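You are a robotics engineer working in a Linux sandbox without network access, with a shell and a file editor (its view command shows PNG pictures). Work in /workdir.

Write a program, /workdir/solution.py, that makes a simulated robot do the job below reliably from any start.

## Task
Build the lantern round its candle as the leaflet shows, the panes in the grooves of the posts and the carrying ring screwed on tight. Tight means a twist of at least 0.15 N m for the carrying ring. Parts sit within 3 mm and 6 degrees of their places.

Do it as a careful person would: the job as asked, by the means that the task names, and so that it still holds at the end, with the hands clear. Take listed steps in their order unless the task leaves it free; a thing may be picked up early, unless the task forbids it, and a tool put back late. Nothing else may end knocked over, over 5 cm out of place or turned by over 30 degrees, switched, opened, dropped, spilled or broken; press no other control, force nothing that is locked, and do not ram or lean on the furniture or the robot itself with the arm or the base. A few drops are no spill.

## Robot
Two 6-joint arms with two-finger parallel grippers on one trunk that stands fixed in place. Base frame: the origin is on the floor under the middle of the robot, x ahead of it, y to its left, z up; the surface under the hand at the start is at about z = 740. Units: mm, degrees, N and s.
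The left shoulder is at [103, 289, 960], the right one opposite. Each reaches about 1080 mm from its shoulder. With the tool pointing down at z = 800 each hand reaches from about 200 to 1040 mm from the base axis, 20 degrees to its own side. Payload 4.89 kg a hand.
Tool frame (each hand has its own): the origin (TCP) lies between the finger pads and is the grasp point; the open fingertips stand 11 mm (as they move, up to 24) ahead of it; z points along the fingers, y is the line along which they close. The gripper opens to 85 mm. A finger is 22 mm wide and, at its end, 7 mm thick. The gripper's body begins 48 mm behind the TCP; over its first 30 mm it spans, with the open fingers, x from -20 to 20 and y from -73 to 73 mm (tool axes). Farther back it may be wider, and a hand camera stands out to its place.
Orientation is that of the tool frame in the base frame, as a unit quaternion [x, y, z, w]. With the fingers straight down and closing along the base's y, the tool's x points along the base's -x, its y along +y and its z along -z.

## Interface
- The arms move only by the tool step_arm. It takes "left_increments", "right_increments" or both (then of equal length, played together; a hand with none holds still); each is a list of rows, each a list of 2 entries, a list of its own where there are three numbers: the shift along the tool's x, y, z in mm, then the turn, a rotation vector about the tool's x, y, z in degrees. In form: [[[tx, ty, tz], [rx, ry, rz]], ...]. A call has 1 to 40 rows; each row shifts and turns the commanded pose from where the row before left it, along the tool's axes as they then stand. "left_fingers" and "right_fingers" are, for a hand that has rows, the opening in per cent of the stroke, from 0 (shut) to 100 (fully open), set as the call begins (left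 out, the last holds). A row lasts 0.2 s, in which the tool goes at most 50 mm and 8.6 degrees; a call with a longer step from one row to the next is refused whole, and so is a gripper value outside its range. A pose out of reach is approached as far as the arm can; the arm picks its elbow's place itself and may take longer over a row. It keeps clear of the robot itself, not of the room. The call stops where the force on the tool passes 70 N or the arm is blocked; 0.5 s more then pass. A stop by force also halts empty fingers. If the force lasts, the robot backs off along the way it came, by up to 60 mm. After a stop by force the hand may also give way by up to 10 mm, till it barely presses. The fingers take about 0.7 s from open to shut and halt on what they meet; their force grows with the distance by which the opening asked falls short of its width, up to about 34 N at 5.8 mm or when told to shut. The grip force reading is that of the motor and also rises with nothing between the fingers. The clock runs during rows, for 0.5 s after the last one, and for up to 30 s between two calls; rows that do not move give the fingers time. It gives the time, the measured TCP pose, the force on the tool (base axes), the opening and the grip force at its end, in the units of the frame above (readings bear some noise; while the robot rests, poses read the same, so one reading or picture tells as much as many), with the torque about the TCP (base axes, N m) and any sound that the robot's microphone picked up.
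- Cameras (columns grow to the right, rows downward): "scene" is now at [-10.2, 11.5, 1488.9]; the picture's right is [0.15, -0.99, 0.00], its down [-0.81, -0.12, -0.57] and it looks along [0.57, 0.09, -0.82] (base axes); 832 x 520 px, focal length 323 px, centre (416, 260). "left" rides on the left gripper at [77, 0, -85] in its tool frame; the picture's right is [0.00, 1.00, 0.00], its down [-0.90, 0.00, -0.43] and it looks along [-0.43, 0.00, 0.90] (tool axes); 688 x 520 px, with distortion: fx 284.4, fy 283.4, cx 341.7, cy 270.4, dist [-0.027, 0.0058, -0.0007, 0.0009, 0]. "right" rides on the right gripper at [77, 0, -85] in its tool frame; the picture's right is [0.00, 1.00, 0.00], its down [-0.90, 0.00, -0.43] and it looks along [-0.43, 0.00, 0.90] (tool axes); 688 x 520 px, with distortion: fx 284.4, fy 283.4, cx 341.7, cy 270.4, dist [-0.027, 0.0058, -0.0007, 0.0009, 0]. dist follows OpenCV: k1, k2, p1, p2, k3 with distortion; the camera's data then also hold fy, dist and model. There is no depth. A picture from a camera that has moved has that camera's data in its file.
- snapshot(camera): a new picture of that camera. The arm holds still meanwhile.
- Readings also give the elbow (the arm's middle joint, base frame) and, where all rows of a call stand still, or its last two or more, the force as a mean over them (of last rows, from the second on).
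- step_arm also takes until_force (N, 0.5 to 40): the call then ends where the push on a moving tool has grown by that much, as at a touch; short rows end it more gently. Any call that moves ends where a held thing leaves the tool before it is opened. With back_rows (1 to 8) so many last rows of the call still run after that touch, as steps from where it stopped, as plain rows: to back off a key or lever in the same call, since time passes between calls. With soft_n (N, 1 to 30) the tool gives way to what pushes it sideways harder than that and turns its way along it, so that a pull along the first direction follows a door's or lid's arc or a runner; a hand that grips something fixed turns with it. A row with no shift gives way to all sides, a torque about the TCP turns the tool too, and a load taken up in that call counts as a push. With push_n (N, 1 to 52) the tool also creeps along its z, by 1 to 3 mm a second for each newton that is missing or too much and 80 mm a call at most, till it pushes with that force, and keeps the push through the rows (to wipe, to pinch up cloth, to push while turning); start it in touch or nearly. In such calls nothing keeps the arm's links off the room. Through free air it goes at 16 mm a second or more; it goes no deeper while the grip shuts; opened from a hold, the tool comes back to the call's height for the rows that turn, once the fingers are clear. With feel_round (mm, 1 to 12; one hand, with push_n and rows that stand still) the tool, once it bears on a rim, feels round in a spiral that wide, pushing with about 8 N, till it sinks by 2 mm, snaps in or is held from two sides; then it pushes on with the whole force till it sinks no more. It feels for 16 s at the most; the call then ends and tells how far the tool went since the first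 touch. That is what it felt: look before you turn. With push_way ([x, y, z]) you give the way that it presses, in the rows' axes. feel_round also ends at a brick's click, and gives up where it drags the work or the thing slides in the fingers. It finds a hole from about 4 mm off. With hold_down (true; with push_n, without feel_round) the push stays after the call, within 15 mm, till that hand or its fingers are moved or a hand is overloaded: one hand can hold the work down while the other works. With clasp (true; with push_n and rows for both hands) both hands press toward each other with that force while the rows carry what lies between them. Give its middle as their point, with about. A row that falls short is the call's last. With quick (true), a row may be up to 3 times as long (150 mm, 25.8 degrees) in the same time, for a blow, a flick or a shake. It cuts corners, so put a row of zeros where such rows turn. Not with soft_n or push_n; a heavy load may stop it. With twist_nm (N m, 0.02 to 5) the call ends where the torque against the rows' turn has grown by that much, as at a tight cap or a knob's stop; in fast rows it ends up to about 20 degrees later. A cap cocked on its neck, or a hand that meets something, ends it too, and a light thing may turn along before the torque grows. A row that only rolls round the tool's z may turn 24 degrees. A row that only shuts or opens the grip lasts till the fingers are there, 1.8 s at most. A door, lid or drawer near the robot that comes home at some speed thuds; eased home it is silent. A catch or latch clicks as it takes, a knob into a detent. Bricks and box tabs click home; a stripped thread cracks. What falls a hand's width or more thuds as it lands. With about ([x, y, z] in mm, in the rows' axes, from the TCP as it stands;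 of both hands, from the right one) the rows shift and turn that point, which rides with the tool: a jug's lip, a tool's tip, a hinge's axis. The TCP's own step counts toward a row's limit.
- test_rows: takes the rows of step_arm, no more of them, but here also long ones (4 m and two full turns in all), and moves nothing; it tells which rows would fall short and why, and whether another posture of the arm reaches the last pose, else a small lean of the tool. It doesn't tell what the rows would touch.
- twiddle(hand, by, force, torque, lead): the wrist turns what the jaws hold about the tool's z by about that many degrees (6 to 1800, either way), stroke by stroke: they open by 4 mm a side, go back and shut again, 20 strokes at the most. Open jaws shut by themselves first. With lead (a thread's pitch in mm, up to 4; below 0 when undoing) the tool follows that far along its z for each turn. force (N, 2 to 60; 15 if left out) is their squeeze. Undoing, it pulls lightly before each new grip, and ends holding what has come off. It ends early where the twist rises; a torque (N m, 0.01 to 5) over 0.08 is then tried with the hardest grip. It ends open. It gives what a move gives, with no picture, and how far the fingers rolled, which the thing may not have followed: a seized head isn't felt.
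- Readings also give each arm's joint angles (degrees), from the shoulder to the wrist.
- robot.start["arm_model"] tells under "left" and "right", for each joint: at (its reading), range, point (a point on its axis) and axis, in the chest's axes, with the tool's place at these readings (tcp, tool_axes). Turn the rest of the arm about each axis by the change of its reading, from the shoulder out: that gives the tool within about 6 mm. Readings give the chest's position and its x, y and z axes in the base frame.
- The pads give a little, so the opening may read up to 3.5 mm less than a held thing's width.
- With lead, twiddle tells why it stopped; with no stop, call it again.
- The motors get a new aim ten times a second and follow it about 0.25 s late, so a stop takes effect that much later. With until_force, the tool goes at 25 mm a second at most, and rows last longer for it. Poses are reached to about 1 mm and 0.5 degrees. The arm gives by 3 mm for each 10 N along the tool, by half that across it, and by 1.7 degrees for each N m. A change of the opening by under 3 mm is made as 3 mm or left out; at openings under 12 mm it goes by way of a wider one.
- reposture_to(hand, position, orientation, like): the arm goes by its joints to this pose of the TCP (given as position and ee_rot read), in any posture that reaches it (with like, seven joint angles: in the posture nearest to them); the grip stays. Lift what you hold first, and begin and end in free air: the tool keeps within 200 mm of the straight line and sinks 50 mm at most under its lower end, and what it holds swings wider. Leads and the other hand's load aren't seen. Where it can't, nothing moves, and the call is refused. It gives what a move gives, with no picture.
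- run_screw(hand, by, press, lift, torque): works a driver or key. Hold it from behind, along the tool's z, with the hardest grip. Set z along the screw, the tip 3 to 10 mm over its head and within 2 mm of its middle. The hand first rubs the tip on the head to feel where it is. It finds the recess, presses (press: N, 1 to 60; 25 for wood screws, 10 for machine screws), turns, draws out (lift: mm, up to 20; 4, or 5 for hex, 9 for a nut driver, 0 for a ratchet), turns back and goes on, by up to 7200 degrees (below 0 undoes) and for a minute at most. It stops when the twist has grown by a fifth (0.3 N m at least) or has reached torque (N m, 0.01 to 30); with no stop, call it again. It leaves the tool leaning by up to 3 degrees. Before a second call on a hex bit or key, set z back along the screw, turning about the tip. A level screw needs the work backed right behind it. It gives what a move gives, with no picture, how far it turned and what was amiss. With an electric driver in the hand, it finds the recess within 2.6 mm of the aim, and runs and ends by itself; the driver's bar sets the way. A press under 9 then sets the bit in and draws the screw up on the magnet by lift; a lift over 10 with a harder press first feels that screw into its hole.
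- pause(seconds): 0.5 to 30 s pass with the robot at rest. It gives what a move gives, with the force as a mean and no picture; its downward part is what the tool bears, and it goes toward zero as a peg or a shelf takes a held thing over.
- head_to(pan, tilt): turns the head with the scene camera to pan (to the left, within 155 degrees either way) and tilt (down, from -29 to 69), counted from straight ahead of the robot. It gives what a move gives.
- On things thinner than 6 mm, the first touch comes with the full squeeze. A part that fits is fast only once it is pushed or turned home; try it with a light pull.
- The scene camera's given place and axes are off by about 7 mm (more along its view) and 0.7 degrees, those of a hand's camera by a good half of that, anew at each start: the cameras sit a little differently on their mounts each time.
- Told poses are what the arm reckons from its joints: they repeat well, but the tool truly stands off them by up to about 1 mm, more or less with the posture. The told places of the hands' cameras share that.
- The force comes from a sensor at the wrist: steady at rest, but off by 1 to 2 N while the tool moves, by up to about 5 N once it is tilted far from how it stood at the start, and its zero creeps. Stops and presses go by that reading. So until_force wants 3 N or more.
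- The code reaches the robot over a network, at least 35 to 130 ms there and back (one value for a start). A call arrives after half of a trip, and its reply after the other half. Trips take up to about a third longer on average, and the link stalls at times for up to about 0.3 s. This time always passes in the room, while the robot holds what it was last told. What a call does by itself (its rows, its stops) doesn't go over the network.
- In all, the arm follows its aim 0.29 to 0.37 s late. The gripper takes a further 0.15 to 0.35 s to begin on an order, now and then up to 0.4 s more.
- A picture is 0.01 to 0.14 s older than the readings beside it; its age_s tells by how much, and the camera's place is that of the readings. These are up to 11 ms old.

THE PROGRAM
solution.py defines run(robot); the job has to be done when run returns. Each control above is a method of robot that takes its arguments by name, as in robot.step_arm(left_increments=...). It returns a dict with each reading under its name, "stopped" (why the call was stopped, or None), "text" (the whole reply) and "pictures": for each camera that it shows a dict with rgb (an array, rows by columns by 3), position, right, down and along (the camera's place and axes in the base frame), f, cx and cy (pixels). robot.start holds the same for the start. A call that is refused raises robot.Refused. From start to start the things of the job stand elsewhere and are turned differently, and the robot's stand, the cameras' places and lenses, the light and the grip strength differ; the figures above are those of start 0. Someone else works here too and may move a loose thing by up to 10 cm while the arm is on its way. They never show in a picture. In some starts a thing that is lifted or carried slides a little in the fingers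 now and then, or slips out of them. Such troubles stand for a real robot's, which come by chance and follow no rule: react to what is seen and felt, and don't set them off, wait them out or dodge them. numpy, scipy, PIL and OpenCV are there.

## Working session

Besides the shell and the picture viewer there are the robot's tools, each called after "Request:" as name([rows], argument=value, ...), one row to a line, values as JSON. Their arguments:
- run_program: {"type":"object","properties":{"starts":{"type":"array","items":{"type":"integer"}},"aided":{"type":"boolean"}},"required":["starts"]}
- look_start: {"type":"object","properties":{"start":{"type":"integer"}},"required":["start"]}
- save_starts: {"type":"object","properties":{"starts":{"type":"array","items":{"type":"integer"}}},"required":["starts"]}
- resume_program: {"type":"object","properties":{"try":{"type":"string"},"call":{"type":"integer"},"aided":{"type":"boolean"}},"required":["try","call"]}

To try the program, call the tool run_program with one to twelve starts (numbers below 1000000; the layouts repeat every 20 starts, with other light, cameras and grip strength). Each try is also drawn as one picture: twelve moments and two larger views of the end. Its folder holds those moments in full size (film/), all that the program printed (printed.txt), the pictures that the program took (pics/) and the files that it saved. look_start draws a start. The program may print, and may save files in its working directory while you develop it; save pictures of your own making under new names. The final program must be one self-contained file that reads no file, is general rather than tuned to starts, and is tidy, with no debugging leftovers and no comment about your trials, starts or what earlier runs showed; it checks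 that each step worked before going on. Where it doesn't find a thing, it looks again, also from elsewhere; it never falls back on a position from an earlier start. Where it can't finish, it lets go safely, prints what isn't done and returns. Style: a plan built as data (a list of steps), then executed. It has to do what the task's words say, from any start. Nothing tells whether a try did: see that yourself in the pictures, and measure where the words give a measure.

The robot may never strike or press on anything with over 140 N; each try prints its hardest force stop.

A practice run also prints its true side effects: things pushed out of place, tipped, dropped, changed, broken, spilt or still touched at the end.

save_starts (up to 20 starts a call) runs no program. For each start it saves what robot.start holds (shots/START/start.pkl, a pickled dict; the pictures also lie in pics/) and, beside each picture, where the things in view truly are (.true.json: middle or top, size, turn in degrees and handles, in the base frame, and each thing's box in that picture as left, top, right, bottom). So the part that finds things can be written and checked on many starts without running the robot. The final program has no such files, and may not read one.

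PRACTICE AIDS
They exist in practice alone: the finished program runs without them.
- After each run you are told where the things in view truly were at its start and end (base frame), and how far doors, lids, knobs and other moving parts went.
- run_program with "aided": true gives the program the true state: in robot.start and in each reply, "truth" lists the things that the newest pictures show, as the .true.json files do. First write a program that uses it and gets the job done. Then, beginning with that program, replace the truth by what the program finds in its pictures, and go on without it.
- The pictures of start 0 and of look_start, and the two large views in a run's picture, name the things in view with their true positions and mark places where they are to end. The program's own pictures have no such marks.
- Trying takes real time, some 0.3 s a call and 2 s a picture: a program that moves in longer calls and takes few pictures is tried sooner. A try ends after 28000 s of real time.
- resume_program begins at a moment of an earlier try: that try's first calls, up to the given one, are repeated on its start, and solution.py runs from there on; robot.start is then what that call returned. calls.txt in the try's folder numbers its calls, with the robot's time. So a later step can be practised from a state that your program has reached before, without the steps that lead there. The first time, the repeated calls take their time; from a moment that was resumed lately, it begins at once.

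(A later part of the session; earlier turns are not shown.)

```bash
cd /workdir; cat src/f_job.py | head -420
```

```text
# ---------------------------------------------------------------- the plan

@dataclass(eq=False)
class Step:
    title: str
    shape: Shape
    seat: Shape          # the part that its place is measured from
    place: np.ndarray
    screwed: bool = False


POST_PLACES = {'far right': (50, -50), 'near right': (-50, -50), 'far left': (50, 50), 'near left': (-50, 50)}
PANE_PLACES = {'right': 180, 'far': -90, 'near': 90, 'left': 0}
PLAN = [
    Step('set the candle in the ring of the base', CANDLE, BASE, shift(z=26)),
    *[Step(f'stand the {name} post in its socket', POST, BASE, shift(x, y, 14))
      for name, (x, y) in POST_PLACES.items()],
    *[Step(f'slide the {name} pane down its grooves', PANE, BASE, turn(z=spin) @ shift(0, 50, 26))
      for name, spin in PANE_PLACES.items()],
    Step('set the roof on the posts', ROOF, BASE, shift(z=166.5)),
    Step('put the vent hood over the stud', HOOD, ROOF, shift(z=58)),
    Step('screw the carrying ring on tight', RING, ROOF, shift(z=69), screwed=True),
]
PATIENCE = 12     # troubles borne in one step
HOVER = 40.0      # how far over the rim of its place a part is carried and looked at
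LIFT = 75.0       # how far a part is lifted straight from where it lay
THREAD = 4.0      # how far the ring stands over its place before it is turned
TIGHT = 0.27      # N m
# Where to aim a part, along and across the fingers' faces, try after try.
PROBES = [(0, 0), (0, 1.5), (0, -1.5), (1.5, 0), (-1.5, 0), (1.8, 1.8), (-1.8, -1.8), (1.8, -1.8), (-1.8, 1.8),
          (0, 3), (0, -3), (3.2, 0), (-3.2, 0)]


# ---------------------------------------------------------------- handling parts

@dataclass
class Carry:
    """Which arm takes which part, how, and to what pose."""
    arm: Arm
    part: Thing
    grip: Grip
    goal: np.ndarray = None
    rim: float = 0.0     # for a part that is first tipped upright: how far behind the grip the fingers do that

    @property
    def kind(self):
        return KINDS[self.part.shape]

    @property
    def opening(self):
        return min(STROKE, self.grip.width + self.kind.gape)

    def gaps(self, tools, lift=0.0):
        """The hand's least clearance at each tool pose: shut, open, drawn back and lifted."""
        ignore = [self.part, self.arm.other]
        gaps = self.arm.room(tools, self.grip.width, ignore=ignore)
        for poses in (tools, tools @ shift(z=-self.kind.reach), shift(z=lift / 2) @ tools, shift(z=lift) @ tools):
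            fine = gaps > 0
            gaps[fine] = np.minimum(gaps[fine], self.arm.room(poses[fine], self.opening, ignore=ignore))
        return gaps


class Hands:
    """Takes parts up, passes them from hand to hand and lowers them."""

    def __init__(self, bench):
        self.bench, self.carry, self.misses = bench, None, []

    @property
    def holding(self):
        return self.carry is not None and self.carry.arm.load is not None

    # ---- choosing how

    def missed(self, arm, tools):
        """For each tool pose, how many tries have failed at or near it since the last good grasp."""
        apart = [inverse(tool) @ tools for other, tool in self.misses if other is arm and len(tools)]
        return sum((np.exp(-length(rotation_vector(way)) / 30 - length(way[:, :3, 3]) / 200) for way in apart),
                   np.zeros(len(tools)))

    def takes(self, part, width=None):
        """The ways to take a part as it lies, each with its cost, the easiest first."""
        if self.holding and self.carry.part is part:
            grip = replace(self.carry.grip, pose=inverse(self.carry.arm.hold))
            return [(0, replace(self.carry, grip=grip))] if width in (None, grip.width) else []
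        ways, all_grips = [], KINDS[part.shape].grips
        for arm, size in itertools.product(self.bench.arms, {width or grip.width for grip in all_grips}):
            choices = [grip for grip in all_grips if grip.width == size and (part.pose @ grip.pose)[2, 2] < 0.3]
            tools = part.pose @ np.reshape([grip.pose for grip in choices], (-1, 4, 4))
            gaps = Carry(arm, part, Grip(UPRIGHT, size, 0)).gaps(tools, LIFT)
            costs = (np.abs(arm.posture(tools)[1]) / 4 + angle(tools[:, :3, 2], -UP)
                     + 8 * np.maximum(0, 10 - gaps) + 200 * (gaps < 2) + length(part.middle - arm.shoulder) / 4
                     + 200 * self.missed(arm, tools))
            ways += [(cost + grip.cost, Carry(arm, part, grip))
                     for cost, grip, gap in zip(costs, choices, gaps) if gap > 0.5]
        return sorted([*ways, *self.tippings(part)], key=lambda way: way[0])

    def tippings(self, part):
        """The ways to take a leaning pane whose rim stands free, each with its cost."""
        leans = part.shape is PANE and not part.support and 5 < length(part.lean) < 35
        for arm, grip in itertools.product(self.bench.arms, PANE_TOPS if leans else ()):
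            carry, tools = Carry(arm, part, grip), part.rising @ grip.pose
            if tools[-1, 2, 2] < 0 and carry.gaps(tools[-1:], LIFT)[0] > 2:
                rims = [rim for rim in range(18, 31)
                        if arm.room(tools @ shift(z=-rim), carry.opening, ignore=[part, arm.other]).min() > 1.5]
                if rims:
                    cost = 200 + abs(arm.posture(tools[0])[1]) / 4 + 200 * self.missed(arm, tools[:1])[0]
                    yield cost, replace(carry, rim=rims[0])

    def aim(self, carry, goals, depth):
        """The cost of the best of the goals for this grip, and that goal."""
        take, puts = carry.part.pose @ carry.grip.pose, goals @ carry.grip.pose
        gaps, missed = np.full(len(puts), -99.0), self.missed(carry.arm, puts)
        likely = (puts[:, 2, 2] < 0.1) & (missed < 1.5)
        gaps[likely] = carry.gaps(puts[likely], depth + HOVER)
        costs = (length(rotation_vector(inverse(take) @ puts)) / 3 + length(puts[:, :3, 3] - take[:3, 3]) / 4
                 + np.abs(carry.arm.posture(puts)[1]) / 6 + 50 * (1 - np.abs(puts[:, 1, 1]))
                 + 8 * np.maximum(0, 10 - gaps) + np.where(gaps > 2, 0, np.inf) + 200 * missed)
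        return costs.min(), goals[costs.argmin()]

    def choose(self, part, goals, depth, width=None):
        """The easiest way to take a part to one of the goals, or None."""
        best, least = None, np.inf
        for cost, carry in self.takes(part, width)[:120]:
            if cost < least:
                extra, goal = self.aim(carry, goals, depth)
                if cost + extra < least:
                    best, least = replace(carry, goal=goal), cost + extra
        return best

    # ---- taking

    def sight(self, part, pictures):
        """Measures a part anew; it has to be about where it was."""
        bench, before, holder = self.bench, part.middle, part.support
        holder_seen = holder in bench.holders.values() and bench.locate(holder, pictures)
        if not bench.locate(part, pictures):
            lost = holder if holder in bench.holders.values() and not holder_seen else part
            lost.found = False
            raise Trouble(f'the {lost.name} is not where it was seen')
        if length(part.middle - before) > 12:
            raise Trouble(f'the {part.name} has moved')

    def approach(self, carry):
        """Looks at the part from above and from near, then stands before it with open fingers."""
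        bench, arm, part, back = self.bench, carry.arm, carry.part, shift(z=-carry.kind.reach)
        near = part.pose @ carry.grip.pose @ back
        height = max(45, bench.level + 230 - near[2, 3])
        hovers = np.array([shift(z=height * share) @ near @ shift(0, aside, -extra)
                           for share, extra in ((1, 0), (0.6, 40), (0.3, 50), (0, 50), (0, 0))
                           for aside in (25, -25, 0)])
        sees = angle((hovers @ CAMERA)[:, :3, 2], part.middle - (hovers @ CAMERA)[:, :3, 3]) < 36
        room = np.minimum(arm.room(hovers, carry.opening, ignore=[arm.other]), 15)
        arm.travel(hovers[(room + 8 * sees).argmax()], carry.opening)
        above = bench.picture(arm)
        self.sight(part, [above])
        bench.review([above], part, part.support, bench.base, bench.leaflet)
        arm.travel(part.pose @ carry.grip.pose @ back, until_force=10)
        self.sight(part, [above, bench.picture(arm)])
        arm.settle(part.pose @ carry.grip.pose @ back, np.array([0, 0, 15.0]))

    def sound(self, carry):
        """Feels for the table beside a flat part, then stands so that the shut fingers will just clear it."""
        arm, part, level = carry.arm, carry.part, self.bench.level
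        if arm.feel(shift(z=-12) @ arm.aim, 3, 1.2):
            error = bottom(arm.pose @ hand_boxes(arm.opening)) - level
            part.pose = shift(z=np.clip(error, -4, 4)) @ part.pose
            arm.line(shift(z=level + error + 1.5 - bottom(arm.aim @ hand_boxes(carry.grip.width))) @ arm.aim)

    def tip_upright(self, carry):
        """Sets the open fingers astride the rim of a leaning part, and tips it upright on its foot with them."""
        arm, part = carry.arm, carry.part
        tools = part.rising @ carry.grip.pose @ shift(z=-carry.rim)
        arm.line(tools[0], 4.0)
        part.pose = part.rising[-1]
        arm.follow(tools[1:], rest=1)

    def grasp(self, carry):
        arm, part, grip = carry.arm, carry.part, carry.grip
        try:
            self.approach(carry)
            if carry.rim:
                self.tip_upright(carry)
            before, tool = arm.aim, part.pose @ grip.pose
            blocked = (arm.feel(before @ shift(z=carry.rim or carry.kind.reach), 6)
                       and length((arm.pose - tool)[:3, 3]) > 4)
            if not blocked and abs(bottom(tool @ hand_boxes(grip.width)) - self.bench.level) < 6:
                self.sound(carry)
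            seen = inverse(arm.pose) @ part.pose @ grip.pose
            if not blocked:
                arm.grip(0)
            if blocked or abs(arm.opening - grip.width + 0.5) > 2.5:
                arm.grip(carry.opening)
                arm.line(before)
                raise Trouble(f'the fingers do not shut on the {part.name}')
        except Trouble:
            self.misses.append((arm, part.pose @ grip.pose))
            if not self.holding and not part.support and (carry.rim or len(self.misses) > 1):
                part.found = False
            raise
        arm.hold = shift(seen[0, 3], 0, seen[2, 3]) @ turn(y=rotation_vector(seen)[1]) @ inverse(grip.pose)
        arm.load, arm.held_width, self.misses = part, arm.opening, []

    def take(self, carry):
        arm, part, held = carry.arm, carry.part, self.holding
        self.carry = carry
        if not held:
            self.grasp(carry)
            if part.support and length(part.lean) > 1:
                arm.line(part.rising[-1] @ inverse(part.pose) @ arm.aim)
            part.support = None
            arm.line(shift(z=LIFT) @ arm.aim, 8.0)

    def let_go(self, carry):
        arm = carry.arm
        arm.load = None
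        arm.grip(carry.opening)
        arm.line(arm.aim @ shift(z=-carry.kind.reach), 12.0)

    # ---- lowering

    def measure_load(self, arm, pictures, gripped, landmarks=()):
        """Sees how the part sits in the fingers. Small changes from how it was gripped count less."""
        bench, part, play = self.bench, arm.load, KINDS[arm.load.shape].play
        others = bench.known(part)
        pose, marks = measure(pictures, part, others, play, arm.pose)
        for guess in Search(pictures, part.shape, others, bench.table).in_hand(arm.pose, gripped)[:3]:
            slid = polish(pictures, replace(part, pose=guess), others, np.multiply(play, (1, 1, 1, 1, 2, 1)), arm.pose)
            pose, marks = slid if slid[1].merit > 1.12 * marks.merit else (pose, marks)
        part.pose = pose
        freedoms = [Freedom(part, play, arm.pose), *[Freedom(picture, (0.8, 0.1)) for picture in pictures]]
        fit(pictures, [*landmarks, part], freedoms, bench.known(), 2.0)
        was = arm.pose @ gripped
        was = shift(z=part.middle[2] - moved(was, part.shape.middle[None])[0, 2]) @ was
        before, now = moved(np.array([was, part.pose]), part.shape.points)
        change = length((now - before)[now[:, 2] < now[:, 2].min() + 5, :2]).max()
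        part.pose = swept(was, part.pose, [change ** 2 / (change ** 2 + 1.8 ** 2)])[0]
        arm.hold = inverse(arm.pose) @ part.pose

    def bring(self, carry, pose):
        """Carries the held part to a pose on the way to its goal."""
        try:
            carry.arm.travel(pose @ inverse(carry.arm.hold))
        except Trouble:
            self.misses += [(carry.arm, carry.goal @ carry.grip.pose)] * self.holding
            raise

    def lower(self, carry, probe, depth, proud):
        """Lowers the held part till it bears on something. If it stays too proud of its goal it is lifted again.

        Tells whether it went in.
        """
        arm, kind = carry.arm, carry.kind
        home = carry.goal @ inverse(arm.hold)
        across = unit(home[:3, 1] * (1, 1, 0))
        home = shift(*probe[0] * np.cross(UP, across) + probe[1] * across) @ home
        arm.line(shift(z=depth + HOVER) @ home, 12.0)
        if not arm.feel(shift(z=depth + 8) @ home, 4, 4.0):
            arm.settle(shift(z=depth + 4) @ home, moved(arm.hold, carry.part.foot[None])[0])
            if not arm.feel(shift(z=-4 - min(depth, kind.mouth)) @ arm.aim, 3, 1.2):
                arm.feel(shift(z=home[2, 3] - SAG - arm.aim[2, 3]) @ arm.aim, kind.push, np.clip(depth / 6, 1, 5))
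        if arm.pose[2, 3] - home[2, 3] < proud:
            return True
        arm.line(shift(z=max(10, home[2, 3] + depth + HOVER - arm.aim[2, 3])) @ arm.aim, 8.0)
        return False

    def rests(self, part, goals):
        """Where a part can be set down, the handiest first: poses, how it rests there, and the straight way in.

        A part that has to lie is laid so that it can next be stood up or taken to the goals.
        """
        for home in self.bench.homes(part):
            yield home.pose[None], home, 18
        spots, loose = (self.bench.free_spots(part)[:, None] @ spun(30)).reshape(-1, 4, 4), Thing(part.name, part.shape)
        for rest in KINDS[part.shape].rests if part.shape is not PANE else ():
            places = spots @ rest
            if rest[2, 2] < 0.9 and goals is not None:
                yield places[[bool(self.choose(replace(part, pose=place), goals, 8)) for place in places]], loose, 8
            yield places, loose, 8
            goals = places

    def lay(self, part, goals=None):
        """Sets a part down where there is room round it, in the handiest way that can be managed."""
        for places, home, depth in self.rests(part, goals):
            carry = len(places) and self.choose(part, (places[:, None] @ part.shape.alike).reshape(-1, 4, 4), depth)
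            if carry and self.put_down(carry, home, depth):
                return
        if self.holding:
            raise Stuck(f'the {part.name} cannot be set down')
        self.slide(part)

    def put_down(self, carry, home, depth):
        """Takes a part to its goal on the table or in a holder; tells whether it went down."""
        bench, arm, part, holder = self.bench, carry.arm, carry.part, home.support
        arm.other.park()
        self.take(carry)
        gripped, slot = arm.hold, inverse(holder.pose) @ carry.goal if holder else None
        for probe in PROBES[:5]:
            self.bring(carry, shift(z=depth + HOVER) @ carry.goal)
            pictures = [bench.picture(arm)]
            if holder and bench.in_view(holder, pictures) > 0.2:
                self.sight(holder, pictures)
                carry.goal = holder.pose @ slot
            self.measure_load(arm, pictures, gripped)
            if self.lower(carry, probe, depth, 6 if holder else 15):
                self.let_go(carry)
                part.pose, part.support, part.slack = carry.goal, holder, home.slack
                self.sight(part, [bench.picture(arm)])
                return True
        return False

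    def give_up(self):
        """Lowers the held part where it is till it bears on something, and lets it go."""
        carry = self.carry
        carry.arm.feel(shift(z=self.bench.level - bottom(carry.part.boxes) - 5) @ carry.arm.aim, 4, 4.0)
        self.let_go(carry)

    # ---- freeing and passing on

    def pressing(self, part, track):
        """The ways to lead a part along a track under the shut fingertips: cost, arm and tool poses."""
        for arm, spin, lean in itertools.product(self.bench.arms, spun(30), (0, -25, 25, -45, 45)):
            tool = (shift(*part.middle[:2], self.bench.level + 4) @ spin @ DOWN @ turn(y=lean)
                    @ shift(11 * np.sign(lean), 0, -fingertip(0)))
            path = np.array([shift(z=65) @ tool, *track @ tool])
            if arm.room(path, 0, ignore=[part, arm.other]).min() > 4:
                yield abs(lean) + abs(arm.posture(tool)[1]) / 4 + 60 * self.missed(arm, tool[None])[0], arm, path

    def slide(self, part):
        """Frees a low part that no grip can reach: presses the fingertips on it and slides it into the open."""
        bench = self.bench
        low = bottom(part.boxes) < bench.level + 5 and top(part.boxes) < bench.level + 60
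        for track in bench.tracks(part) if low and part.shape is not PANE else ():
            if len(self.takes(replace(part, pose=track[-1] @ part.pose))) > 12:
                if ways := list(self.pressing(part, track)):
                    break
        else:
            raise Stuck(f'the {part.name} cannot be taken as it lies')
        _, arm, path = min(ways, key=lambda way: way[0])
        self.misses.append((arm, path[1]))
        arm.travel(path[0], 0)
        if arm.feel(shift(z=-6) @ path[1], 3):
            arm.play(shift(z=arm.aim[2, 3] - path[1, 2, 3]) @ path[1:], push_n=9, push_way=list(-path[1, 2, :3]))
            part.pose, arm.aim = shift(*(arm.pose - path[1])[:2, 3]) @ part.pose, arm.pose
        arm.line(shift(z=50) @ arm.aim)
        self.sight(part, [bench.look(arm, part, 280)])

    def hand_over(self, part, goals, depth):
        """Takes a part as it lies and passes it to the other hand, in a grip that suits the goals."""
        bench = self.bench
        for _, giver in self.takes(part)[:12]:
            meeting = self.meeting(giver, goals, depth)
            if meeting:
                break
        else:
            return False
        pose, taker = meeting
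        self.take(giver)
        giver.arm.travel(pose @ inverse(giver.arm.hold))
        self.measure_load(giver.arm, [bench.picture(giver.arm)], giver.arm.hold)
        part.slack = TUMBLED
        self.grasp(taker)
        self.let_go(giver)
        self.carry = taker
        return True

    def meeting(self, giver, goals, depth):
        """A pose of the part in the air where the other hand can take it, and that hand's carry; or None."""
        bench, part, count = self.bench, giver.part, 1500
        poses = nudge(np.c_[RANDOM.uniform((380, -250, 300), (680, 250, 420), (count, 3)) + bench.level * UP,
                            Rotation.random(count, 0).as_rotvec(degrees=True)]) @ shift(*-part.shape.middle)
        tools = poses @ giver.grip.pose
        poses = poses[(tools[:, 2, 2] < 0.3) & (giver.gaps(tools) > 30)]
        ways = []
        for grip in [grip for grip in giver.kind.grips if grip.cost == giver.kind.grips[0].cost]:
            taker = Carry(giver.arm.other, part, grip)
            if clearance(grip.pose @ hand_boxes(taker.opening), giver.grip.pose @ hand_boxes(giver.opening)) < 12:
                continue
            cost, taker.goal = self.aim(taker, goals, depth)
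            tools = poses @ grip.pose
            costs = (angle(tools[:, :3, 2], -UP) + np.abs(taker.arm.posture(tools)[1]) / 3
                     + length(rotation_vector(inverse(part.pose) @ poses)) / 2 + cost)
            fine = np.isfinite(costs) & (tools[:, 2, 2] < 0.3) & (taker.gaps(tools) > 30)
            ways += [(cost, pose, taker) for cost, pose in zip(costs[fine], poses[fine])]
        for _, pose, taker in sorted(ways, key=lambda way: way[0])[:100]:
            gives, takes = (np.array([pose @ carry.grip.pose @ shift(z=-back) for back in (0, carry.kind.reach + 45)])
                            for carry in (giver, taker))
            if clearance(taker.arm.body(takes, taker.opening), giver.arm.body(gives, giver.opening)).min() > 12:
                return pose, taker
        return None


# ---------------------------------------------------------------- the job

class Job:
    def __init__(self, robot):
        self.bench = Bench(robot)
        self.hands = Hands(self.bench)
        self.placed, self.lookout = {}, None

    def seat(self, step):
        return next(thing for thing in self.bench.things if thing.shape is step.seat)

    def places(self, step):
        """Every pose in which a part fills the step's place."""
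        return self.seat(step).pose @ step.place @ (spun(2) if step.screwed else step.shape.alike)

    def hover(self, carry):
        """Where a part is looked at before it goes in: over its place, and off it where it would hide the lantern."""
        across = (carry.goal @ carry.grip.pose)[:3, 1]
        aside = across * (across @ (carry.goal - self.bench.base.pose)[:3, 3])
        hovers = np.array([shift(*share * aside + UP * (carry.kind.depth + HOVER)) for share in (0.6, 0.3, 0)])
        room = carry.arm.room(hovers @ carry.goal @ carry.grip.pose, carry.grip.width,
                              ignore=[carry.part, carry.arm.other])
        return hovers[np.minimum(room, 12).argmax()] @ carry.goal

    def watch(self, carry):
        """Sets the free hand where its camera sees the lantern and the part coming in, or else aside."""
```

```bash
cd /workdir; sed -n 420,620p src/f_job.py
```

```text
        """Sets the free hand where its camera sees the lantern and the part coming in, or else aside."""
        bench, worker, watcher, kind = self.bench, carry.arm, carry.arm.other, carry.kind
        put, take = carry.goal @ carry.grip.pose, carry.part.pose @ carry.grip.pose
        over = self.hover(carry) @ carry.grip.pose
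        way = [over, shift(z=kind.depth + HOVER) @ put, put, put @ shift(z=-kind.reach)]
        if not worker.load:
            way += [take, take @ shift(z=-kind.reach), *swept(shift(z=60) @ take, over, [0.3, 0.6, 0.8])]
        keep_off = grown(worker.body(np.array(way), carry.opening), 10)
        if (watcher.aim is self.lookout and watcher.room(watcher.aim[None], keep_off=keep_off)[0] > 22
                and edge_on(watcher.aim, over) < 0.15):
            return
        points = np.vstack([moved(bench.base.pose, rectangle(100, 100, z)) for z in (26, 170)]
                           + [carry.goal[:3, 3] + circle(12, kind.depth + HOVER, 8)])
        subject = [carry.part, *self.placed.values(), bench.base]
        worker.park()
        try:
            view = bench.viewpoint(watcher, points, 290, -65 * watcher.side, 45, subject, keep_off, over)
            watcher.travel(view, STROKE)
            self.lookout = watcher.aim
        except Trouble:
            watcher.park()

    def look_at_lantern(self, arm, seat):
        """Pictures from the working and the watching hand. Notes it if the lantern has clearly shifted."""
        bench, base, others = self.bench, self.bench.base, self.bench.known(seat)
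        pictures = [bench.picture(each) for each in (arm, arm.other) if each is arm or each.aim is self.lookout]
        stays = agreement(pictures, seat, others)
        if stays.worst < 0.8 and bench.in_view(seat, pictures) > 0.15:
            pose, marks = measure(pictures, seat, others, STANDING, shift(*seat.middle))
            if max(marks.worst, stays.worst) < 0.45:
                base.found = False
                raise Trouble('the lantern is not where it was seen')
            way = length(moved(pose, seat.shape.points) - moved(seat.pose, seat.shape.points)).max()
            if marks.merit > 1.2 * stays.merit and way > 1.8:
                bench.move(base, pose @ inverse(seat.pose) @ base.pose)
        return pictures

    def fetch(self, step, part):
        """Gets the part into a grip that can set it in, changing its lie or the hand if need be."""
        hands, depth = self.hands, KINDS[step.shape].depth
        goals = shift(z=THREAD) @ self.places(step)[::8] if step.screwed else self.places(step)
        for _ in range(5):
            carry = hands.choose(part, goals, depth, 7 if step.screwed else None)
            if carry:
                break
            if step.shape not in (PANE, POST, HOOD) or not hands.hand_over(part, goals, depth):
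                hands.lay(part, goals)
        else:
            raise Trouble(f'no grip on the {part.name} suits its place')
        if step.screwed:
            carry.goal = goals[np.abs(carry.arm.posture(goals @ carry.grip.pose)[1] + 130).argmin()]
        self.watch(carry)
        hands.take(carry)
        self.watch(carry)
        return carry

    def straighten(self, arm):
        """Pinches the top of each post both ways, which frees one that is wedged aslant in its socket."""
        arm.other.park()
        for spin, corner in itertools.product((0, 90), CORNERS):
            tools = self.bench.base.pose @ shift(*corner, 194) @ turn(z=spin) @ spun(180) @ DOWN
            tool = tools[np.abs(arm.posture(tools)[1]).argmin()]
            arm.travel(tool @ shift(z=-30), 44)
            if not arm.feel(tool, 5):
                arm.grip(0)
                arm.grip(44)
            arm.line(tool @ shift(z=-30))

    def set_in(self, step, carry):
        arm, seat, depth = carry.arm, self.seat(step), carry.kind.depth
        place, gripped = inverse(seat.pose) @ carry.goal, arm.hold
        for tries, probe in enumerate(PROBES[:3] + PROBES):
            if tries == 3 and step.shape in (PANE, ROOF):
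                self.straighten(arm.other)
                self.watch(carry)
            self.hands.bring(carry, self.hover(carry))
            self.hands.measure_load(arm, self.look_at_lantern(arm, seat), gripped, [seat])
            carry.goal = seat.pose @ place
            if self.hands.lower(carry, probe, depth, np.clip(0.6 * depth, 2.4, 4)):
                return
        self.hands.lay(carry.part)
        raise Stuck(f'the {carry.part.name} does not go in')

    def screw(self, carry, seat):
        """Turns the ring down its thread by half turns, then tightens it. Tells whether it is tight."""
        arm, ring = carry.arm, carry.part

        def roll(degrees, pace, sink=0.0, **guard):
            shares = np.linspace(0, 1, int(abs(degrees) / pace) + 2)[1:]
            return arm.follow(np.array([arm.aim @ shift(z=sink * f) @ turn(z=degrees * f) for f in shares]), **guard)

        arm.load, ring.support, ring.slack = None, seat, TUMBLED
        seated = roll(150 - arm.posture(arm.aim)[1], 12, 1.0, twist_nm=0.08)
        for _ in range(14):
            arm.grip(48)
            roll(-180 if arm.posture(arm.aim)[1] > 0 else 0, 22)
            loose = arm.reading('moment')[2]
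            arm.grip(0)
            if seated or abs(arm.opening - carry.grip.width) > 3:
                break
            seated = roll(180, 10, twist_nm=0.08)
        twists = [0, 0, 0]
        while seated and len(twists) < 28 and twists[-1] < TIGHT and np.mean(twists[-4:]) < 0.8 * TIGHT:
            roll(3, 1.6, rest=2)
            twists.append(arm.reading('moment')[2] - loose)
        ring.pose, ring.support = arm.pose @ arm.hold, seat if seated else None
        return twists[-1] >= TIGHT or np.mean(twists[-4:]) >= 0.8 * TIGHT

    def seated(self, step, part):
        """The part as it would sit in the step's place."""
        return replace(part, pose=least_turned(self.places(step), part.pose), support=self.seat(step), slack=SEATED)

    def check(self, step, part, pictures):
        """Whether the part sits in its place: it shows there, and not much better anywhere near."""
        trial, others = self.seated(step, part), self.bench.known(part)
        there = measure(pictures, trial, others, reach=2.5)[1]
        near = measure(pictures, trial, others, TUMBLED, shift(*trial.middle))[1]
        if there.colours > 0.45 and there.outline > 0.3 and there.merit > 0.65 * near.merit:
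            part.pose, part.support, part.slack = trial.pose, trial.support, trial.slack
            return True
        return False

    def do(self, step):
        self.find_lost(step)
        hands, seat = self.hands, self.seat(step)
        spare = [thing for thing in self.bench.things
                 if thing.shape is step.shape and thing not in self.placed.values()]
        part = hands.carry.part if hands.holding else min(
            spare, key=lambda thing: (thing.support not in (None, seat), length(thing.middle - seat.middle)))
        if part.support is not seat:
            carry = self.fetch(step, part)
            self.set_in(step, carry)
        elif step.screwed:
            carry = hands.choose(part, part.pose[None], 0, 7)
            if carry is None:
                raise Stuck(f'the {part.name} cannot be reached')
            hands.grasp(carry)
        else:
            self.placed[step] = part
            return
        try:
            tight = not step.screwed or self.screw(carry, seat)
        finally:
            hands.let_go(carry)
        if not self.check(step, part, self.look_at_lantern(carry.arm, seat)):
            part.found = part.support is seat
            raise Trouble(f'the {part.name} is not seen in its place')
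        if not tight:
            raise Trouble(f'the {part.name} is not tight')
        self.placed[step] = part

    def find_lost(self, step):
        """Finds whatever has been dropped or moved. A part may turn up in its place."""
        bench = self.bench
        for thing in bench.things:
            if not thing.found and thing is not bench.leaflet:
                hints = [self.seated(step, thing)] if thing.shape is step.shape else []
                bench.wary = True
                try:
                    bench.hunt(thing, hints)
                finally:
                    bench.wary = False
                if hints and step.screwed and length(thing.middle - hints[0].middle) < THREAD + 2:
                    thing.support = self.seat(step)

    def persist(self, action, *arguments):
        """Tries an action till it works or the patience is used up; tells whether it worked."""
        patience = PATIENCE
        while patience > 0:
            try:
                action(*arguments)
                return True
            except Trouble as trouble:
                print(f'Trouble: {trouble}')
                patience -= trouble.weight
                for arm in self.bench.arms:
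                    arm.rise()
        return False

    def stand_down(self):
        """Sets down what is still held and takes the hands out of the way."""
        if self.hands.holding:
            self.persist(self.hands.lay, self.hands.carry.part)
        if self.hands.holding:
            self.persist(self.hands.give_up)
        for arm in self.bench.arms:
            arm.aim = arm.pose
            self.persist(arm.park)


def run(robot):
    job = Job(robot)
    if job.persist(job.bench.survey):
        for step in PLAN:
            if not job.persist(job.do, step):
                break
    job.stand_down()
    undone = [step.title for step in PLAN if step not in job.placed]
    print('Not done: ' + '; '.join(undone) if undone else 'The lantern is built.')
```

```bash
cd /workdir; cat src/c_vision.py
```

```text
# ---------------------------------------------------------------- seeing

# Each material's tints as logs of red/green, green/blue and brightness over the table's,
# followed by their spreads.
TINTS = [(GREEN, 0.00, 0.00, -0.05, 0.025, 0.035, 0.28),
         (IRON, 0.095, -0.135, -0.70, 0.03, 0.035, 0.28),
         (IRON, 0.05, -0.05, -1.40, 0.07, 0.09, 0.38),
         (BRASS, 0.27, 0.44, -0.20, 0.06, 0.09, 0.45),
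         (BRASS, 0.16, 0.23, -0.30, 0.045, 0.07, 0.35),
         (BRASS, 0.40, 0.70, -0.70, 0.09, 0.17, 0.40),
         (BRASS, 0.14, 0.25, 0.60, 0.07, 0.12, 0.15),
         (WOOD, 0.29, 0.19, -0.15, 0.035, 0.05, 0.30),
         (WOOD, 0.21, 0.09, -0.25, 0.03, 0.035, 0.20),
         (WOOD, 0.28, 0.245, -0.80, 0.02, 0.03, 0.16),
         (WAX, 0.13, 0.005, 0.25, 0.025, 0.035, 0.32),
         (WAX, 0.14, 0.08, -0.45, 0.025, 0.04, 0.30),
         (PAPER, 0.11, -0.085, 0.30, 0.025, 0.025, 0.25)]

# How far a thing may be from its last known pose: along and round x, y and z.
STANDING = (4, 4, 0.03, 0.02, 0.02, 4)
SLOTTED = {POST: (0.8, 0.8, 0.03, 1, 1, 2), PANE: (1, 0.7, 0.03, 2.1, 0.1, 0.5)}
PROPPED = (10, 10, 1, 0.5, 0.5, 4)
SEATED = (0.5, 0.5, 0.5, 0.15, 0.15, 0.5)
TUMBLED = (3, 3, 3, 3, 3, 3)
LODGED = (1.5, 1.5, 1, 2, 2, 2)


@dataclass(eq=False)
class Thing:
    name: str
    shape: Shape
    pose: np.ndarray = field(default_factory=shift)
    found: bool = False
    support: 'Thing' = None
    slack: tuple = STANDING

    @property
    def pivot(self):
        """The point that it tilts round: its foot where it stands in something, else its middle."""
        return self.pose @ shift(*self.foot) if self.support else shift(*self.middle)

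    @property
    def foot(self):
        """The lower end of its axis, in its own frame."""
        return self.shape.middle * (1, 1, 1 - np.sign(self.pose[2, 2]))

    @property
    def middle(self):
        return moved(self.pose, self.shape.middle[None])[0]

    @property
    def boxes(self):
        return self.pose @ self.shape.boxes

    @property
    def lean(self):
        """The rotation vector that has tipped its axis off the plumb line."""
        axis = self.pose[:3, 2] * np.sign(self.pose[2, 2])
        return unit(np.cross(UP, axis)) * angle(UP, axis)

    @property
    def rising(self):
        """Its poses as it is tipped upright on its foot."""
        foot = shift(*moved(self.pose, self.foot[None])[0])
        return foot @ nudge(np.linspace(0, np.r_[0, 0, 0, -self.lean], 12)) @ inverse(foot) @ self.pose

    def hides(self, eye, points):
        """Which points this thing covers, seen from eye."""
        back = inverse(self.pose)
        eye, points = moved(back, eye[None])[0], moved(back, points)
        near = np.flatnonzero(behind(grown(self.shape.boxes, 3), eye, points))
        hidden = np.zeros(len(points), bool)
        for solid in self.shape.solids:
            if len(near):
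                hidden[near] = solid.hides(eye, points[near])
                near = near[~hidden[near]]
        return hidden


def together(holder, contents):
    """The shape of a holder with the things in it."""
    things = [(inverse(holder.pose) @ thing.pose, thing.shape) for thing in (holder, *contents)]
    return Shape([Solid(solid.colour, moved(pose, solid.points)) for pose, shape in things for solid in shape.solids],
                 np.vstack([pose @ shape.boxes for pose, shape in things]), holder.shape.alike, pitch=5.0)


class Camera:
    """How a camera's true place differs from the told one, and how it shows the table."""

    def __init__(self):
        self.pose = np.eye(4)       # on its mount
        self.offset = np.eye(4)     # of the whole arm that bears it
        self.table_colour = np.array([120.0, 130.0, 115.0])


class Picture:
    def __init__(self, data, camera, covers, bare_table):
        left, _, right = np.linalg.svd(np.array([data['right'], data['down'], data['along']]).T)
        self.told = shift(*data['position'])
        self.told[:3, :3] = left @ right
        self.camera, self.covers, self.trim = camera, covers, np.eye(4)
        self.focal = np.array([data['f'], data.get('fy', data['f'])])
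        self.centre = np.array([data['cx'], data['cy']])
        self.lens = np.array(data.get('dist', np.zeros(5)), float)
        self.rgb = cv2.GaussianBlur(np.asarray(data['rgb'], np.float32), (0, 0), 0.6)
        spots = bare_table(self.eye)
        spots = spots[self.shows(spots)]
        if len(spots) > 40:
            colours = sample(self.rgb, self.project(spots)[None])[0] + 8
            redness = colours[:, 0] / colours[:, 1]
            camera.table_colour = np.median(colours[redness <= np.percentile(redness, 70)], 0)
        self.table_colour = camera.table_colour

    @property
    def pose(self):
        return self.camera.offset @ self.told @ self.camera.pose @ self.trim

    @property
    def eye(self):
        return self.pose[:3, 3]

    @cached_property
    def contrast(self):
        """Brightness and two colour differences, weighted so that a change of material stands out."""
        return self.rgb @ np.float32([[0.5, 2.2, 0], [0.5, -2.2, 1.8], [0.5, 0, -1.8]]) * np.float32(
            130 / self.table_colour[1])

    @cached_property
    def materials(self):
        """For each material, how likely each pixel shows it."""
        red, green, blue = cv2.split(np.log((self.rgb + 8) / self.table_colour.astype(np.float32)))
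        tint = red - green, green - blue, (red + green + blue) / 3
        maps = np.zeros((HOLE + 1, *red.shape), np.float32)
        for material, *row in TINTS:
            distance = sum(((value - mean) / spread) ** 2 for value, mean, spread in zip(tint, row, row[3:]))
            maps[material] = np.maximum(maps[material], (1 + distance / 8) ** -6)
        return maps / (maps.sum(0) + 1e-4)

    def project(self, points):
        pose = self.pose
        seen = (points - pose[:3, 3]) @ pose[:3, :3]
        flat = np.clip(seen[..., :2] / np.maximum(seen[..., 2:], 1e-3), -2, 2)
        x, y = flat[..., 0], flat[..., 1]
        k1, k2, p1, p2, k3 = self.lens
        r = x * x + y * y
        radial = 1 + r * (k1 + r * (k2 + r * k3))
        bent = np.stack([x * radial + 2 * p1 * x * y + p2 * (r + 2 * x * x),
                         y * radial + 2 * p2 * x * y + p1 * (r + 2 * y * y)], -1)
        return bent * self.focal + self.centre

    def rays(self, pixels):
        flat = (np.reshape(pixels, (-1, 1, 2)) - self.centre) / self.focal
        flat = cv2.undistortPoints(flat, np.eye(3), self.lens)[:, 0]
        return np.c_[flat, np.ones(len(flat))] @ self.pose[:3, :3].T

    def on_level(self, pixels, z):
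        """Where the rays through these pixels meet the level z."""
        rays = self.rays(pixels)
        return self.eye + rays * ((z - self.eye[2]) / np.minimum(rays[:, 2], -1e-3))[:, None]

    def shows(self, points):
        """Which points are inside the picture and not behind the robot."""
        pixels = self.project(points)
        inside = ((pixels > 6) & (pixels < np.array(self.rgb.shape[1::-1]) - 7)).all(1)
        inside[inside] = ~behind(self.covers, self.eye, points[inside])
        return inside

    def weights(self, table):
        """How much each pixel counts: nothing behind the robot, little off the table."""
        rows, columns = self.rgb.shape[:2]
        grid = np.stack(np.meshgrid(np.arange(1.5, columns, 4), np.arange(1.5, rows, 4)), -1)
        far = self.eye + 3000 * self.rays(grid)
        weight = ~behind(self.covers, self.eye, far) * np.where(behind(table, self.eye, far), 1, 0.4)
        return cv2.resize(weight.reshape(grid.shape[:2]).astype(np.float32), (columns, rows))

    def evidence(self, material, kinds, known):
        """For each pixel, from -1 to 1, how it speaks for this material of a further thing."""
        covered, alike = np.zeros((2, *self.rgb.shape[:2]), np.uint8)
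        for thing in known:
            for solid in thing.shape.solids:
                points = moved(thing.pose, solid.points)
                if ((points - self.eye) @ self.pose[:3, 2]).min() > 5:
                    outline = cv2.convexHull(self.project(points).round().astype(np.int32))
                    cv2.fillConvexPoly(alike if solid.colour in (material, PAPER) else covered, outline, 1)
        likely = self.materials[material]
        alike = cv2.dilate(alike, np.ones((5, 5), np.uint8))
        against = np.where(covered > 0, 0.3, 1.0).astype(np.float32)
        return likely * (1 - alike) - (1 - 0.2 * likely - 0.8 * self.materials[kinds].sum(0)) * against


def sample(image, pixels):
    """The image's values at pixels, an array of rows by columns by 2; nought outside."""
    return cv2.remap(image, pixels.astype(np.float32), None, cv2.INTER_LINEAR)


def in_sight(picture, points, things):
    seen = picture.shows(points)
    for thing in things:
        seen[seen] = ~thing.hides(picture.eye, points[seen])
    return seen


def visible_edges(picture, thing, others):
    """Points on the thing's edges that the picture should show, with their directions."""
    at, along, one, other, material = thing.shape.edge
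    view = moved(inverse(thing.pose), picture.eye[None]) - at
    facing = [(normal * view).sum(1) > 0 for normal in (one, other)]
    outline = facing[0] != facing[1]
    crease = facing[0] & facing[1] & (((one * other).sum(1) < 0.7) | (material == HOLE))
    which = np.flatnonzero(outline | crease)
    which = which[in_sight(picture, moved(thing.pose, at[which]), {thing, *others})]
    turned = thing.pose[:3, :3].T
    return (moved(thing.pose, at[which]), along[which] @ turned, (one + other)[which] @ turned,
            outline[which], material[which])


def find_edges(picture, edges, reach):
    """For each edge point: pixels per mm across the edge, pixels to the edge seen, its clarity."""
    points, along, outward, outline, material = edges
    pixels = picture.project(points)
    slopes = (picture.project(points[:, None] + 0.1 * np.eye(3)) - pixels[:, None]) / 0.1
    tangent = unit((along[:, :, None] * slopes).sum(1))
    normal = tangent[:, ::-1] * (1, -1)
    normal *= np.where(((outward[:, :, None] * slopes).sum(1) * normal).sum(1) < 0, -1, 1)[:, None]
    steps = np.arange(-np.ceil(2 * reach) - 2, np.ceil(2 * reach) + 2.1, 0.5)
    lines = pixels[:, None] + steps[:, None] * normal[:, None]
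    profile = sum(sample(picture.contrast, lines + k * tangent[:, None]) for k in (-1, 0, 1)) / 3
    rise = length(profile[:, 3:] - profile[:, :-3])
    before, here, after = rise[:, :-2], rise[:, 1:-1], rise[:, 2:]
    peak = (here >= before) & (here > after)
    offsets = steps[1:-4] + 0.75 + 0.25 * peak * (before - after) / np.minimum(before - 2 * here + after, -1e-6)
    clarity = peak * here ** 2 / (here ** 2 + 12.0 ** 2)
    for kind in np.unique(material[outline]):
        some = outline & (material == kind)
        likely = sample(picture.materials[kind], lines[some])
        clarity[some] *= 0.35 + 0.65 * np.clip(1.5 * (likely[:, :-5] - likely[:, 5:]), 0, 1)
    best = (clarity * here ** 0.5 * np.exp(-0.5 * (offsets / reach) ** 2)).argmax(1)
    rows = np.arange(len(points))
    return (slopes * normal[:, None]).sum(2), offsets[rows, best], clarity[rows, best]


class Freedom:
    """How far a thing (round a pivot), a camera or one picture may be off: three mm, three degrees."""

    def __init__(self, item, spread, pivot=None, guess=np.zeros(6)):
        self.item, self.pivot, self.guess = item, pivot, guess
        self.spread = np.repeat(spread, 6 // len(spread)).astype(float)
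        self.first = item.trim if isinstance(item, Picture) else item.pose
        self.apply(guess)

    def apply(self, six):
        if isinstance(self.item, Thing):
            self.item.pose = self.pivot @ nudge(six) @ inverse(self.pivot) @ self.first
        elif isinstance(self.item, Picture):
            self.item.trim = self.first @ nudge(six)
        else:
            self.item.pose = self.first @ nudge(six)

    def slopes(self, picture, thing, points, across):
        """Pixels that each edge point moves across its edge for each of the six."""
        if self.item is thing:
            frame, sign = self.pivot, 1
        elif self.item in (picture, picture.camera):
            frame, sign = picture.pose, -1
        else:
            return np.zeros((len(points), 6))
        lever = np.radians(np.cross(points - frame[:3, 3], across))
        return sign * np.hstack([across @ frame[:3, :3], lever @ frame[:3, :3]])


def fit(pictures, things, freedoms, others=(), reach=3.0):
    """Moves what is free until the things' edges lie on those in the pictures.

    Blur makes an outline look a little wider or narrower, so each has an unknown for that.
    """
    pairs = list(itertools.product(pictures, things))
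    spread = np.concatenate([*[freedom.spread for freedom in freedoms], np.full(len(pairs), 0.4)])
    found = np.concatenate([*[freedom.guess for freedom in freedoms], np.zeros(len(pairs))])
    for stage in (reach, reach, 0.7 * reach, 0.5 * reach, 1.2, 1.0):
        rows = []
        for (picture, thing), own in zip(pairs, np.eye(len(pairs))):
            edges = visible_edges(picture, thing, others)
            if len(edges[0]) > 5:
                across, offsets, clarity = find_edges(picture, edges, stage)
                slopes = np.hstack([freedom.slopes(picture, thing, edges[0], across) for freedom in freedoms])
                trust = clarity * min(1, 100 / len(offsets)) / (0.7 + (0.45 * length(across)) ** 2)
                rows.append(np.c_[slopes, np.outer(edges[3], own), offsets, trust])
        if not rows:
            return
        rows = np.vstack(rows)
        slopes, offsets, trust = rows[:, :-2], rows[:, -2], rows[:, -1]
        step = np.zeros(len(spread))
        for _ in range(4):
            weight = trust / (1 + ((offsets - slopes @ step) / (0.7 * stage)) ** 2) ** 2 / (0.3 + 0.2 * stage) ** 2
            step = np.linalg.solve(slopes.T * weight @ slopes + np.diag(spread ** -2),
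                                   slopes.T * weight @ offsets - found / spread ** 2)
        found[:-len(pairs)] += step[:-len(pairs)]
        for freedom, six in zip(freedoms, found[:-len(pairs)].reshape(-1, 6)):
            freedom.apply(six)


@dataclass
class Marks:
    """From 0 to 1: how a thing's colours show, how much of its outline does, and how clearly."""
    colours: float = 0.0
    outline: float = 0.0
    clarity: float = 0.0

    @property
    def worst(self):
        return min(self.colours, self.outline)

    @property
    def merit(self):
        return self.colours * self.clarity


def agreement(pictures, thing, others):
    """How well the pictures show a thing where it is thought to be."""
    at, normal, material = thing.shape.skin
    at, normal = moved(thing.pose, at), normal @ thing.pose[:3, :3].T
    colours, outlines = [], []
    for picture in pictures:
        seen = (normal * unit(picture.eye - at)).sum(1) > 0.3
        seen[seen] = in_sight(picture, at[seen], {thing, *others})
        columns, rows = picture.project(at[seen]).round().astype(int).T
        colours += list(picture.materials[material[seen], rows, columns])
        edges = visible_edges(picture, thing, others)
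        if edges[3].any():
            _, offsets, clarity = find_edges(picture, edges, 1.5)
            outlines += list((clarity * (np.abs(offsets) < 1.3))[edges[3]])
    if len(colours) < 12 or len(outlines) < 12:
        return Marks()
    return Marks(np.mean(colours), np.minimum(1, np.divide(outlines, 0.3)).mean(), np.mean(outlines))


def polish(pictures, thing, others, slack, pivot, guess=np.zeros(6), reach=3.0):
    """The pose that a thing's edges settle in from a guess, and how well that agrees."""
    trial = replace(thing)
    fit(pictures, [trial], [Freedom(trial, slack, pivot, guess)], others, reach)
    return trial.pose, agreement(pictures, trial, others)


def measure(pictures, thing, others, slack=None, pivot=None, reach=4.0):
    """The thing's best fit near its known pose, from several guesses, and how well that agrees."""
    slack = np.array(thing.slack if slack is None else slack, float)
    pivot = thing.pivot if pivot is None else pivot
    points = moved(inverse(pivot) @ thing.pose, thing.shape.points)
    telling = length(moved(nudge(np.diag(slack)), points) - points).max(1) > 2.5
    guesses = [np.zeros(6)] + [size * six for size in (1.2, -1.2, 2.4, -2.4) for six in np.diag(slack)[telling]]
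    best, best_marks = thing.pose, Marks()
    for guess in guesses:
        pose, marks = polish(pictures, thing, others, slack, pivot, guess, reach)
        if marks.merit > 1.05 * best_marks.merit:
            best, best_marks = pose, marks
        if best_marks.worst > 0.78:
            break
    return best, best_marks


class Search:
    """Looks for a shape by its colours alone, among the things that are known."""

    def __init__(self, pictures, shape, known, table):
        self.pictures, self.shape, self.known, self.table = pictures, shape, known, table
        self.kinds = np.unique(shape.skin[2])
        self.sharp = [{kind: picture.evidence(kind, self.kinds, known) * counts for kind in self.kinds}
                      for picture in pictures for counts in [picture.weights(table)]]
        self.blurred = [{kind: cv2.GaussianBlur(np.maximum(image, -0.3), (0, 0), 3) for kind, image in maps.items()}
                        for maps in self.sharp]

    def score(self, poses, evidence, boxes):
        """How the pictures speak for each pose, less what speaks against it: being in the table or in boxes."""
        at, normal, material = (values[:160] for values in self.shape.skin)
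        weight = np.bincount(material)[material] ** -0.5
        points, total = moved(poses, at), 0.0
        for picture, maps in zip(self.pictures, evidence):
            view = unit(picture.eye - points.mean(1))
            facing = np.maximum((view[:, None] @ poses[:, :3, :3])[:, 0] @ normal.T, 0.05) * weight
            pixels = picture.project(points)
            votes = sum(sample(maps[kind], pixels) * (material == kind) for kind in self.kinds)
            total += 4 * (votes * facing).sum(1) / weight.sum() / len(self.pictures)
        sunk = (points[..., 2] < top(self.table) - 2).mean(1)
        for cuboid in boxes:
            sunk += (np.abs(moved(inverse(cuboid), points)).max(-1) < 1).mean(1)
        off_table = np.abs(moved(inverse(self.table), poses[:, :3, 3]))[:, :2].max(1) > 1
        return total - 3 * sunk - off_table - (poses[:, 2, 2] < -0.6) * (self.shape is CANDLE)

    def climb(self, poses, free, effort, axes=UPRIGHT, boxes=()):
        """Improves the best of the poses by random steps along and round the free axes; the best first."""
        shape = self.shape
        scores = np.concatenate([self.score(some, self.blurred, boxes) for some in np.array_split(poses, 6)])
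        chains = distinct(shape, poses[np.argsort(-scores)], effort)
        free = np.multiply(free, np.repeat([1, 60 / shape.radius], 3))
        for size in np.geomspace(10, 0.5, effort):
            steps = RANDOM.normal(0, size, (len(chains), 32, 6)) * free * (RANDOM.random((len(chains), 32, 6)) < 0.6)
            steps[:, 0] = 0
            pivots = np.tile(axes, (len(chains), 1, 1, 1))
            pivots[..., :3, 3] = moved(chains, shape.middle[None])
            tried = pivots @ nudge(steps) @ inverse(pivots) @ chains[:, None]
            scores = self.score(tried.reshape(-1, 4, 4), self.blurred if size > 3 else self.sharp, boxes)
            scores = scores.reshape(len(chains), -1)
            chains = tried[np.arange(len(chains)), scores.argmax(1)]
        best = scores.max(1)
        order = np.argsort(-best)
        return distinct(shape, chains[order[best[order] > max(0.08, 0.5 * best.max())]], 5, 6.0)

    def strewn(self, rests, count, tilt=0):
        """Poses at rest, or tilted and raised from there, wherever the pictures show the main colour."""
        poses = nudge(RANDOM.uniform(-180, 180, (count, 1)) * np.eye(6)[5]) @ RANDOM.choice(rests, count)
        if tilt:
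            lowest = moved(poses, self.shape.points)[..., 2].min(1) + RANDOM.exponential(20, count)
            poses = nudge(RANDOM.normal(0, tilt, (count, 6)) * (0, 0, 0, 1, 1, 0)) @ poses
            poses[:, 2, 3] += lowest - moved(poses, self.shape.points)[..., 2].min(1)
        poses[:, 2, 3] += top(self.table)
        at, _, material = self.shape.skin
        main = np.bincount(material).argmax()
        anchors = moved(poses, RANDOM.choice(at[material == main], (count, 1)))[:, 0]
        for k, (picture, maps) in enumerate(zip(self.pictures, self.sharp)):
            pixels, some = np.argwhere(maps[main] > 0.5)[:, ::-1], slice(k, None, len(self.pictures))
            if len(pixels):
                spots = picture.on_level(RANDOM.choice(pixels, len(anchors[some])), anchors[some, 2])
                poses[some, :2, 3] += (spots - anchors[some])[:, :2]
        return poses

    def at_rest(self, rests):
        """Likely poses on the table."""
        return self.climb(self.strewn(rests, 3000), (1, 1, 0, 0, 0, 1), 12)

    def tumbled(self, rests):
        """Likely poses of a thing that may lie or lean on others."""
        boxes = [cuboid for thing in self.known if len(thing.shape.solids) < 5 or thing.shape is BASE
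                 for cuboid in grown(thing.boxes, -1.5)]
        return self.climb(self.strewn(rests, 12000, 25), np.ones(6), 24, boxes=boxes)

    def in_hand(self, tool, hold):
        """Likely poses of a held thing that may have slid and swung, but still lies between the pads."""
        moves = RANDOM.normal(0, (5, 0, 6, 0, 11, 0), (3000, 6))
        moves[:, :3] -= RANDOM.uniform(0, 45, (3000, 1)) ** 2 / 45 * tool[2, :3] * (1, 0, 1)
        poses = self.climb(tool @ nudge(moves) @ hold, (0.5, 0, 0.5, 0, 0.5, 0), 10, tool)
        x, _, z = moved(inverse(tool) @ poses, self.shape.skin[0]).T
        return poses[((np.abs(x) < 12) & (np.abs(z) < 25)).any(0)]


def distinct(shape, poses, count, apart=14.0):
    """The first so many poses that fill different room."""
    probes = moved(poses[:600], shape.skin[0][:100])
    kept = []
    for k, points in enumerate(probes):
        if all(length(points[:20, None] - probes[j]).min(1).max() > apart + shape.radius / 8 for j in kept):
            kept.append(k)
        if len(kept) == count:
            break
    return poses[kept]
```

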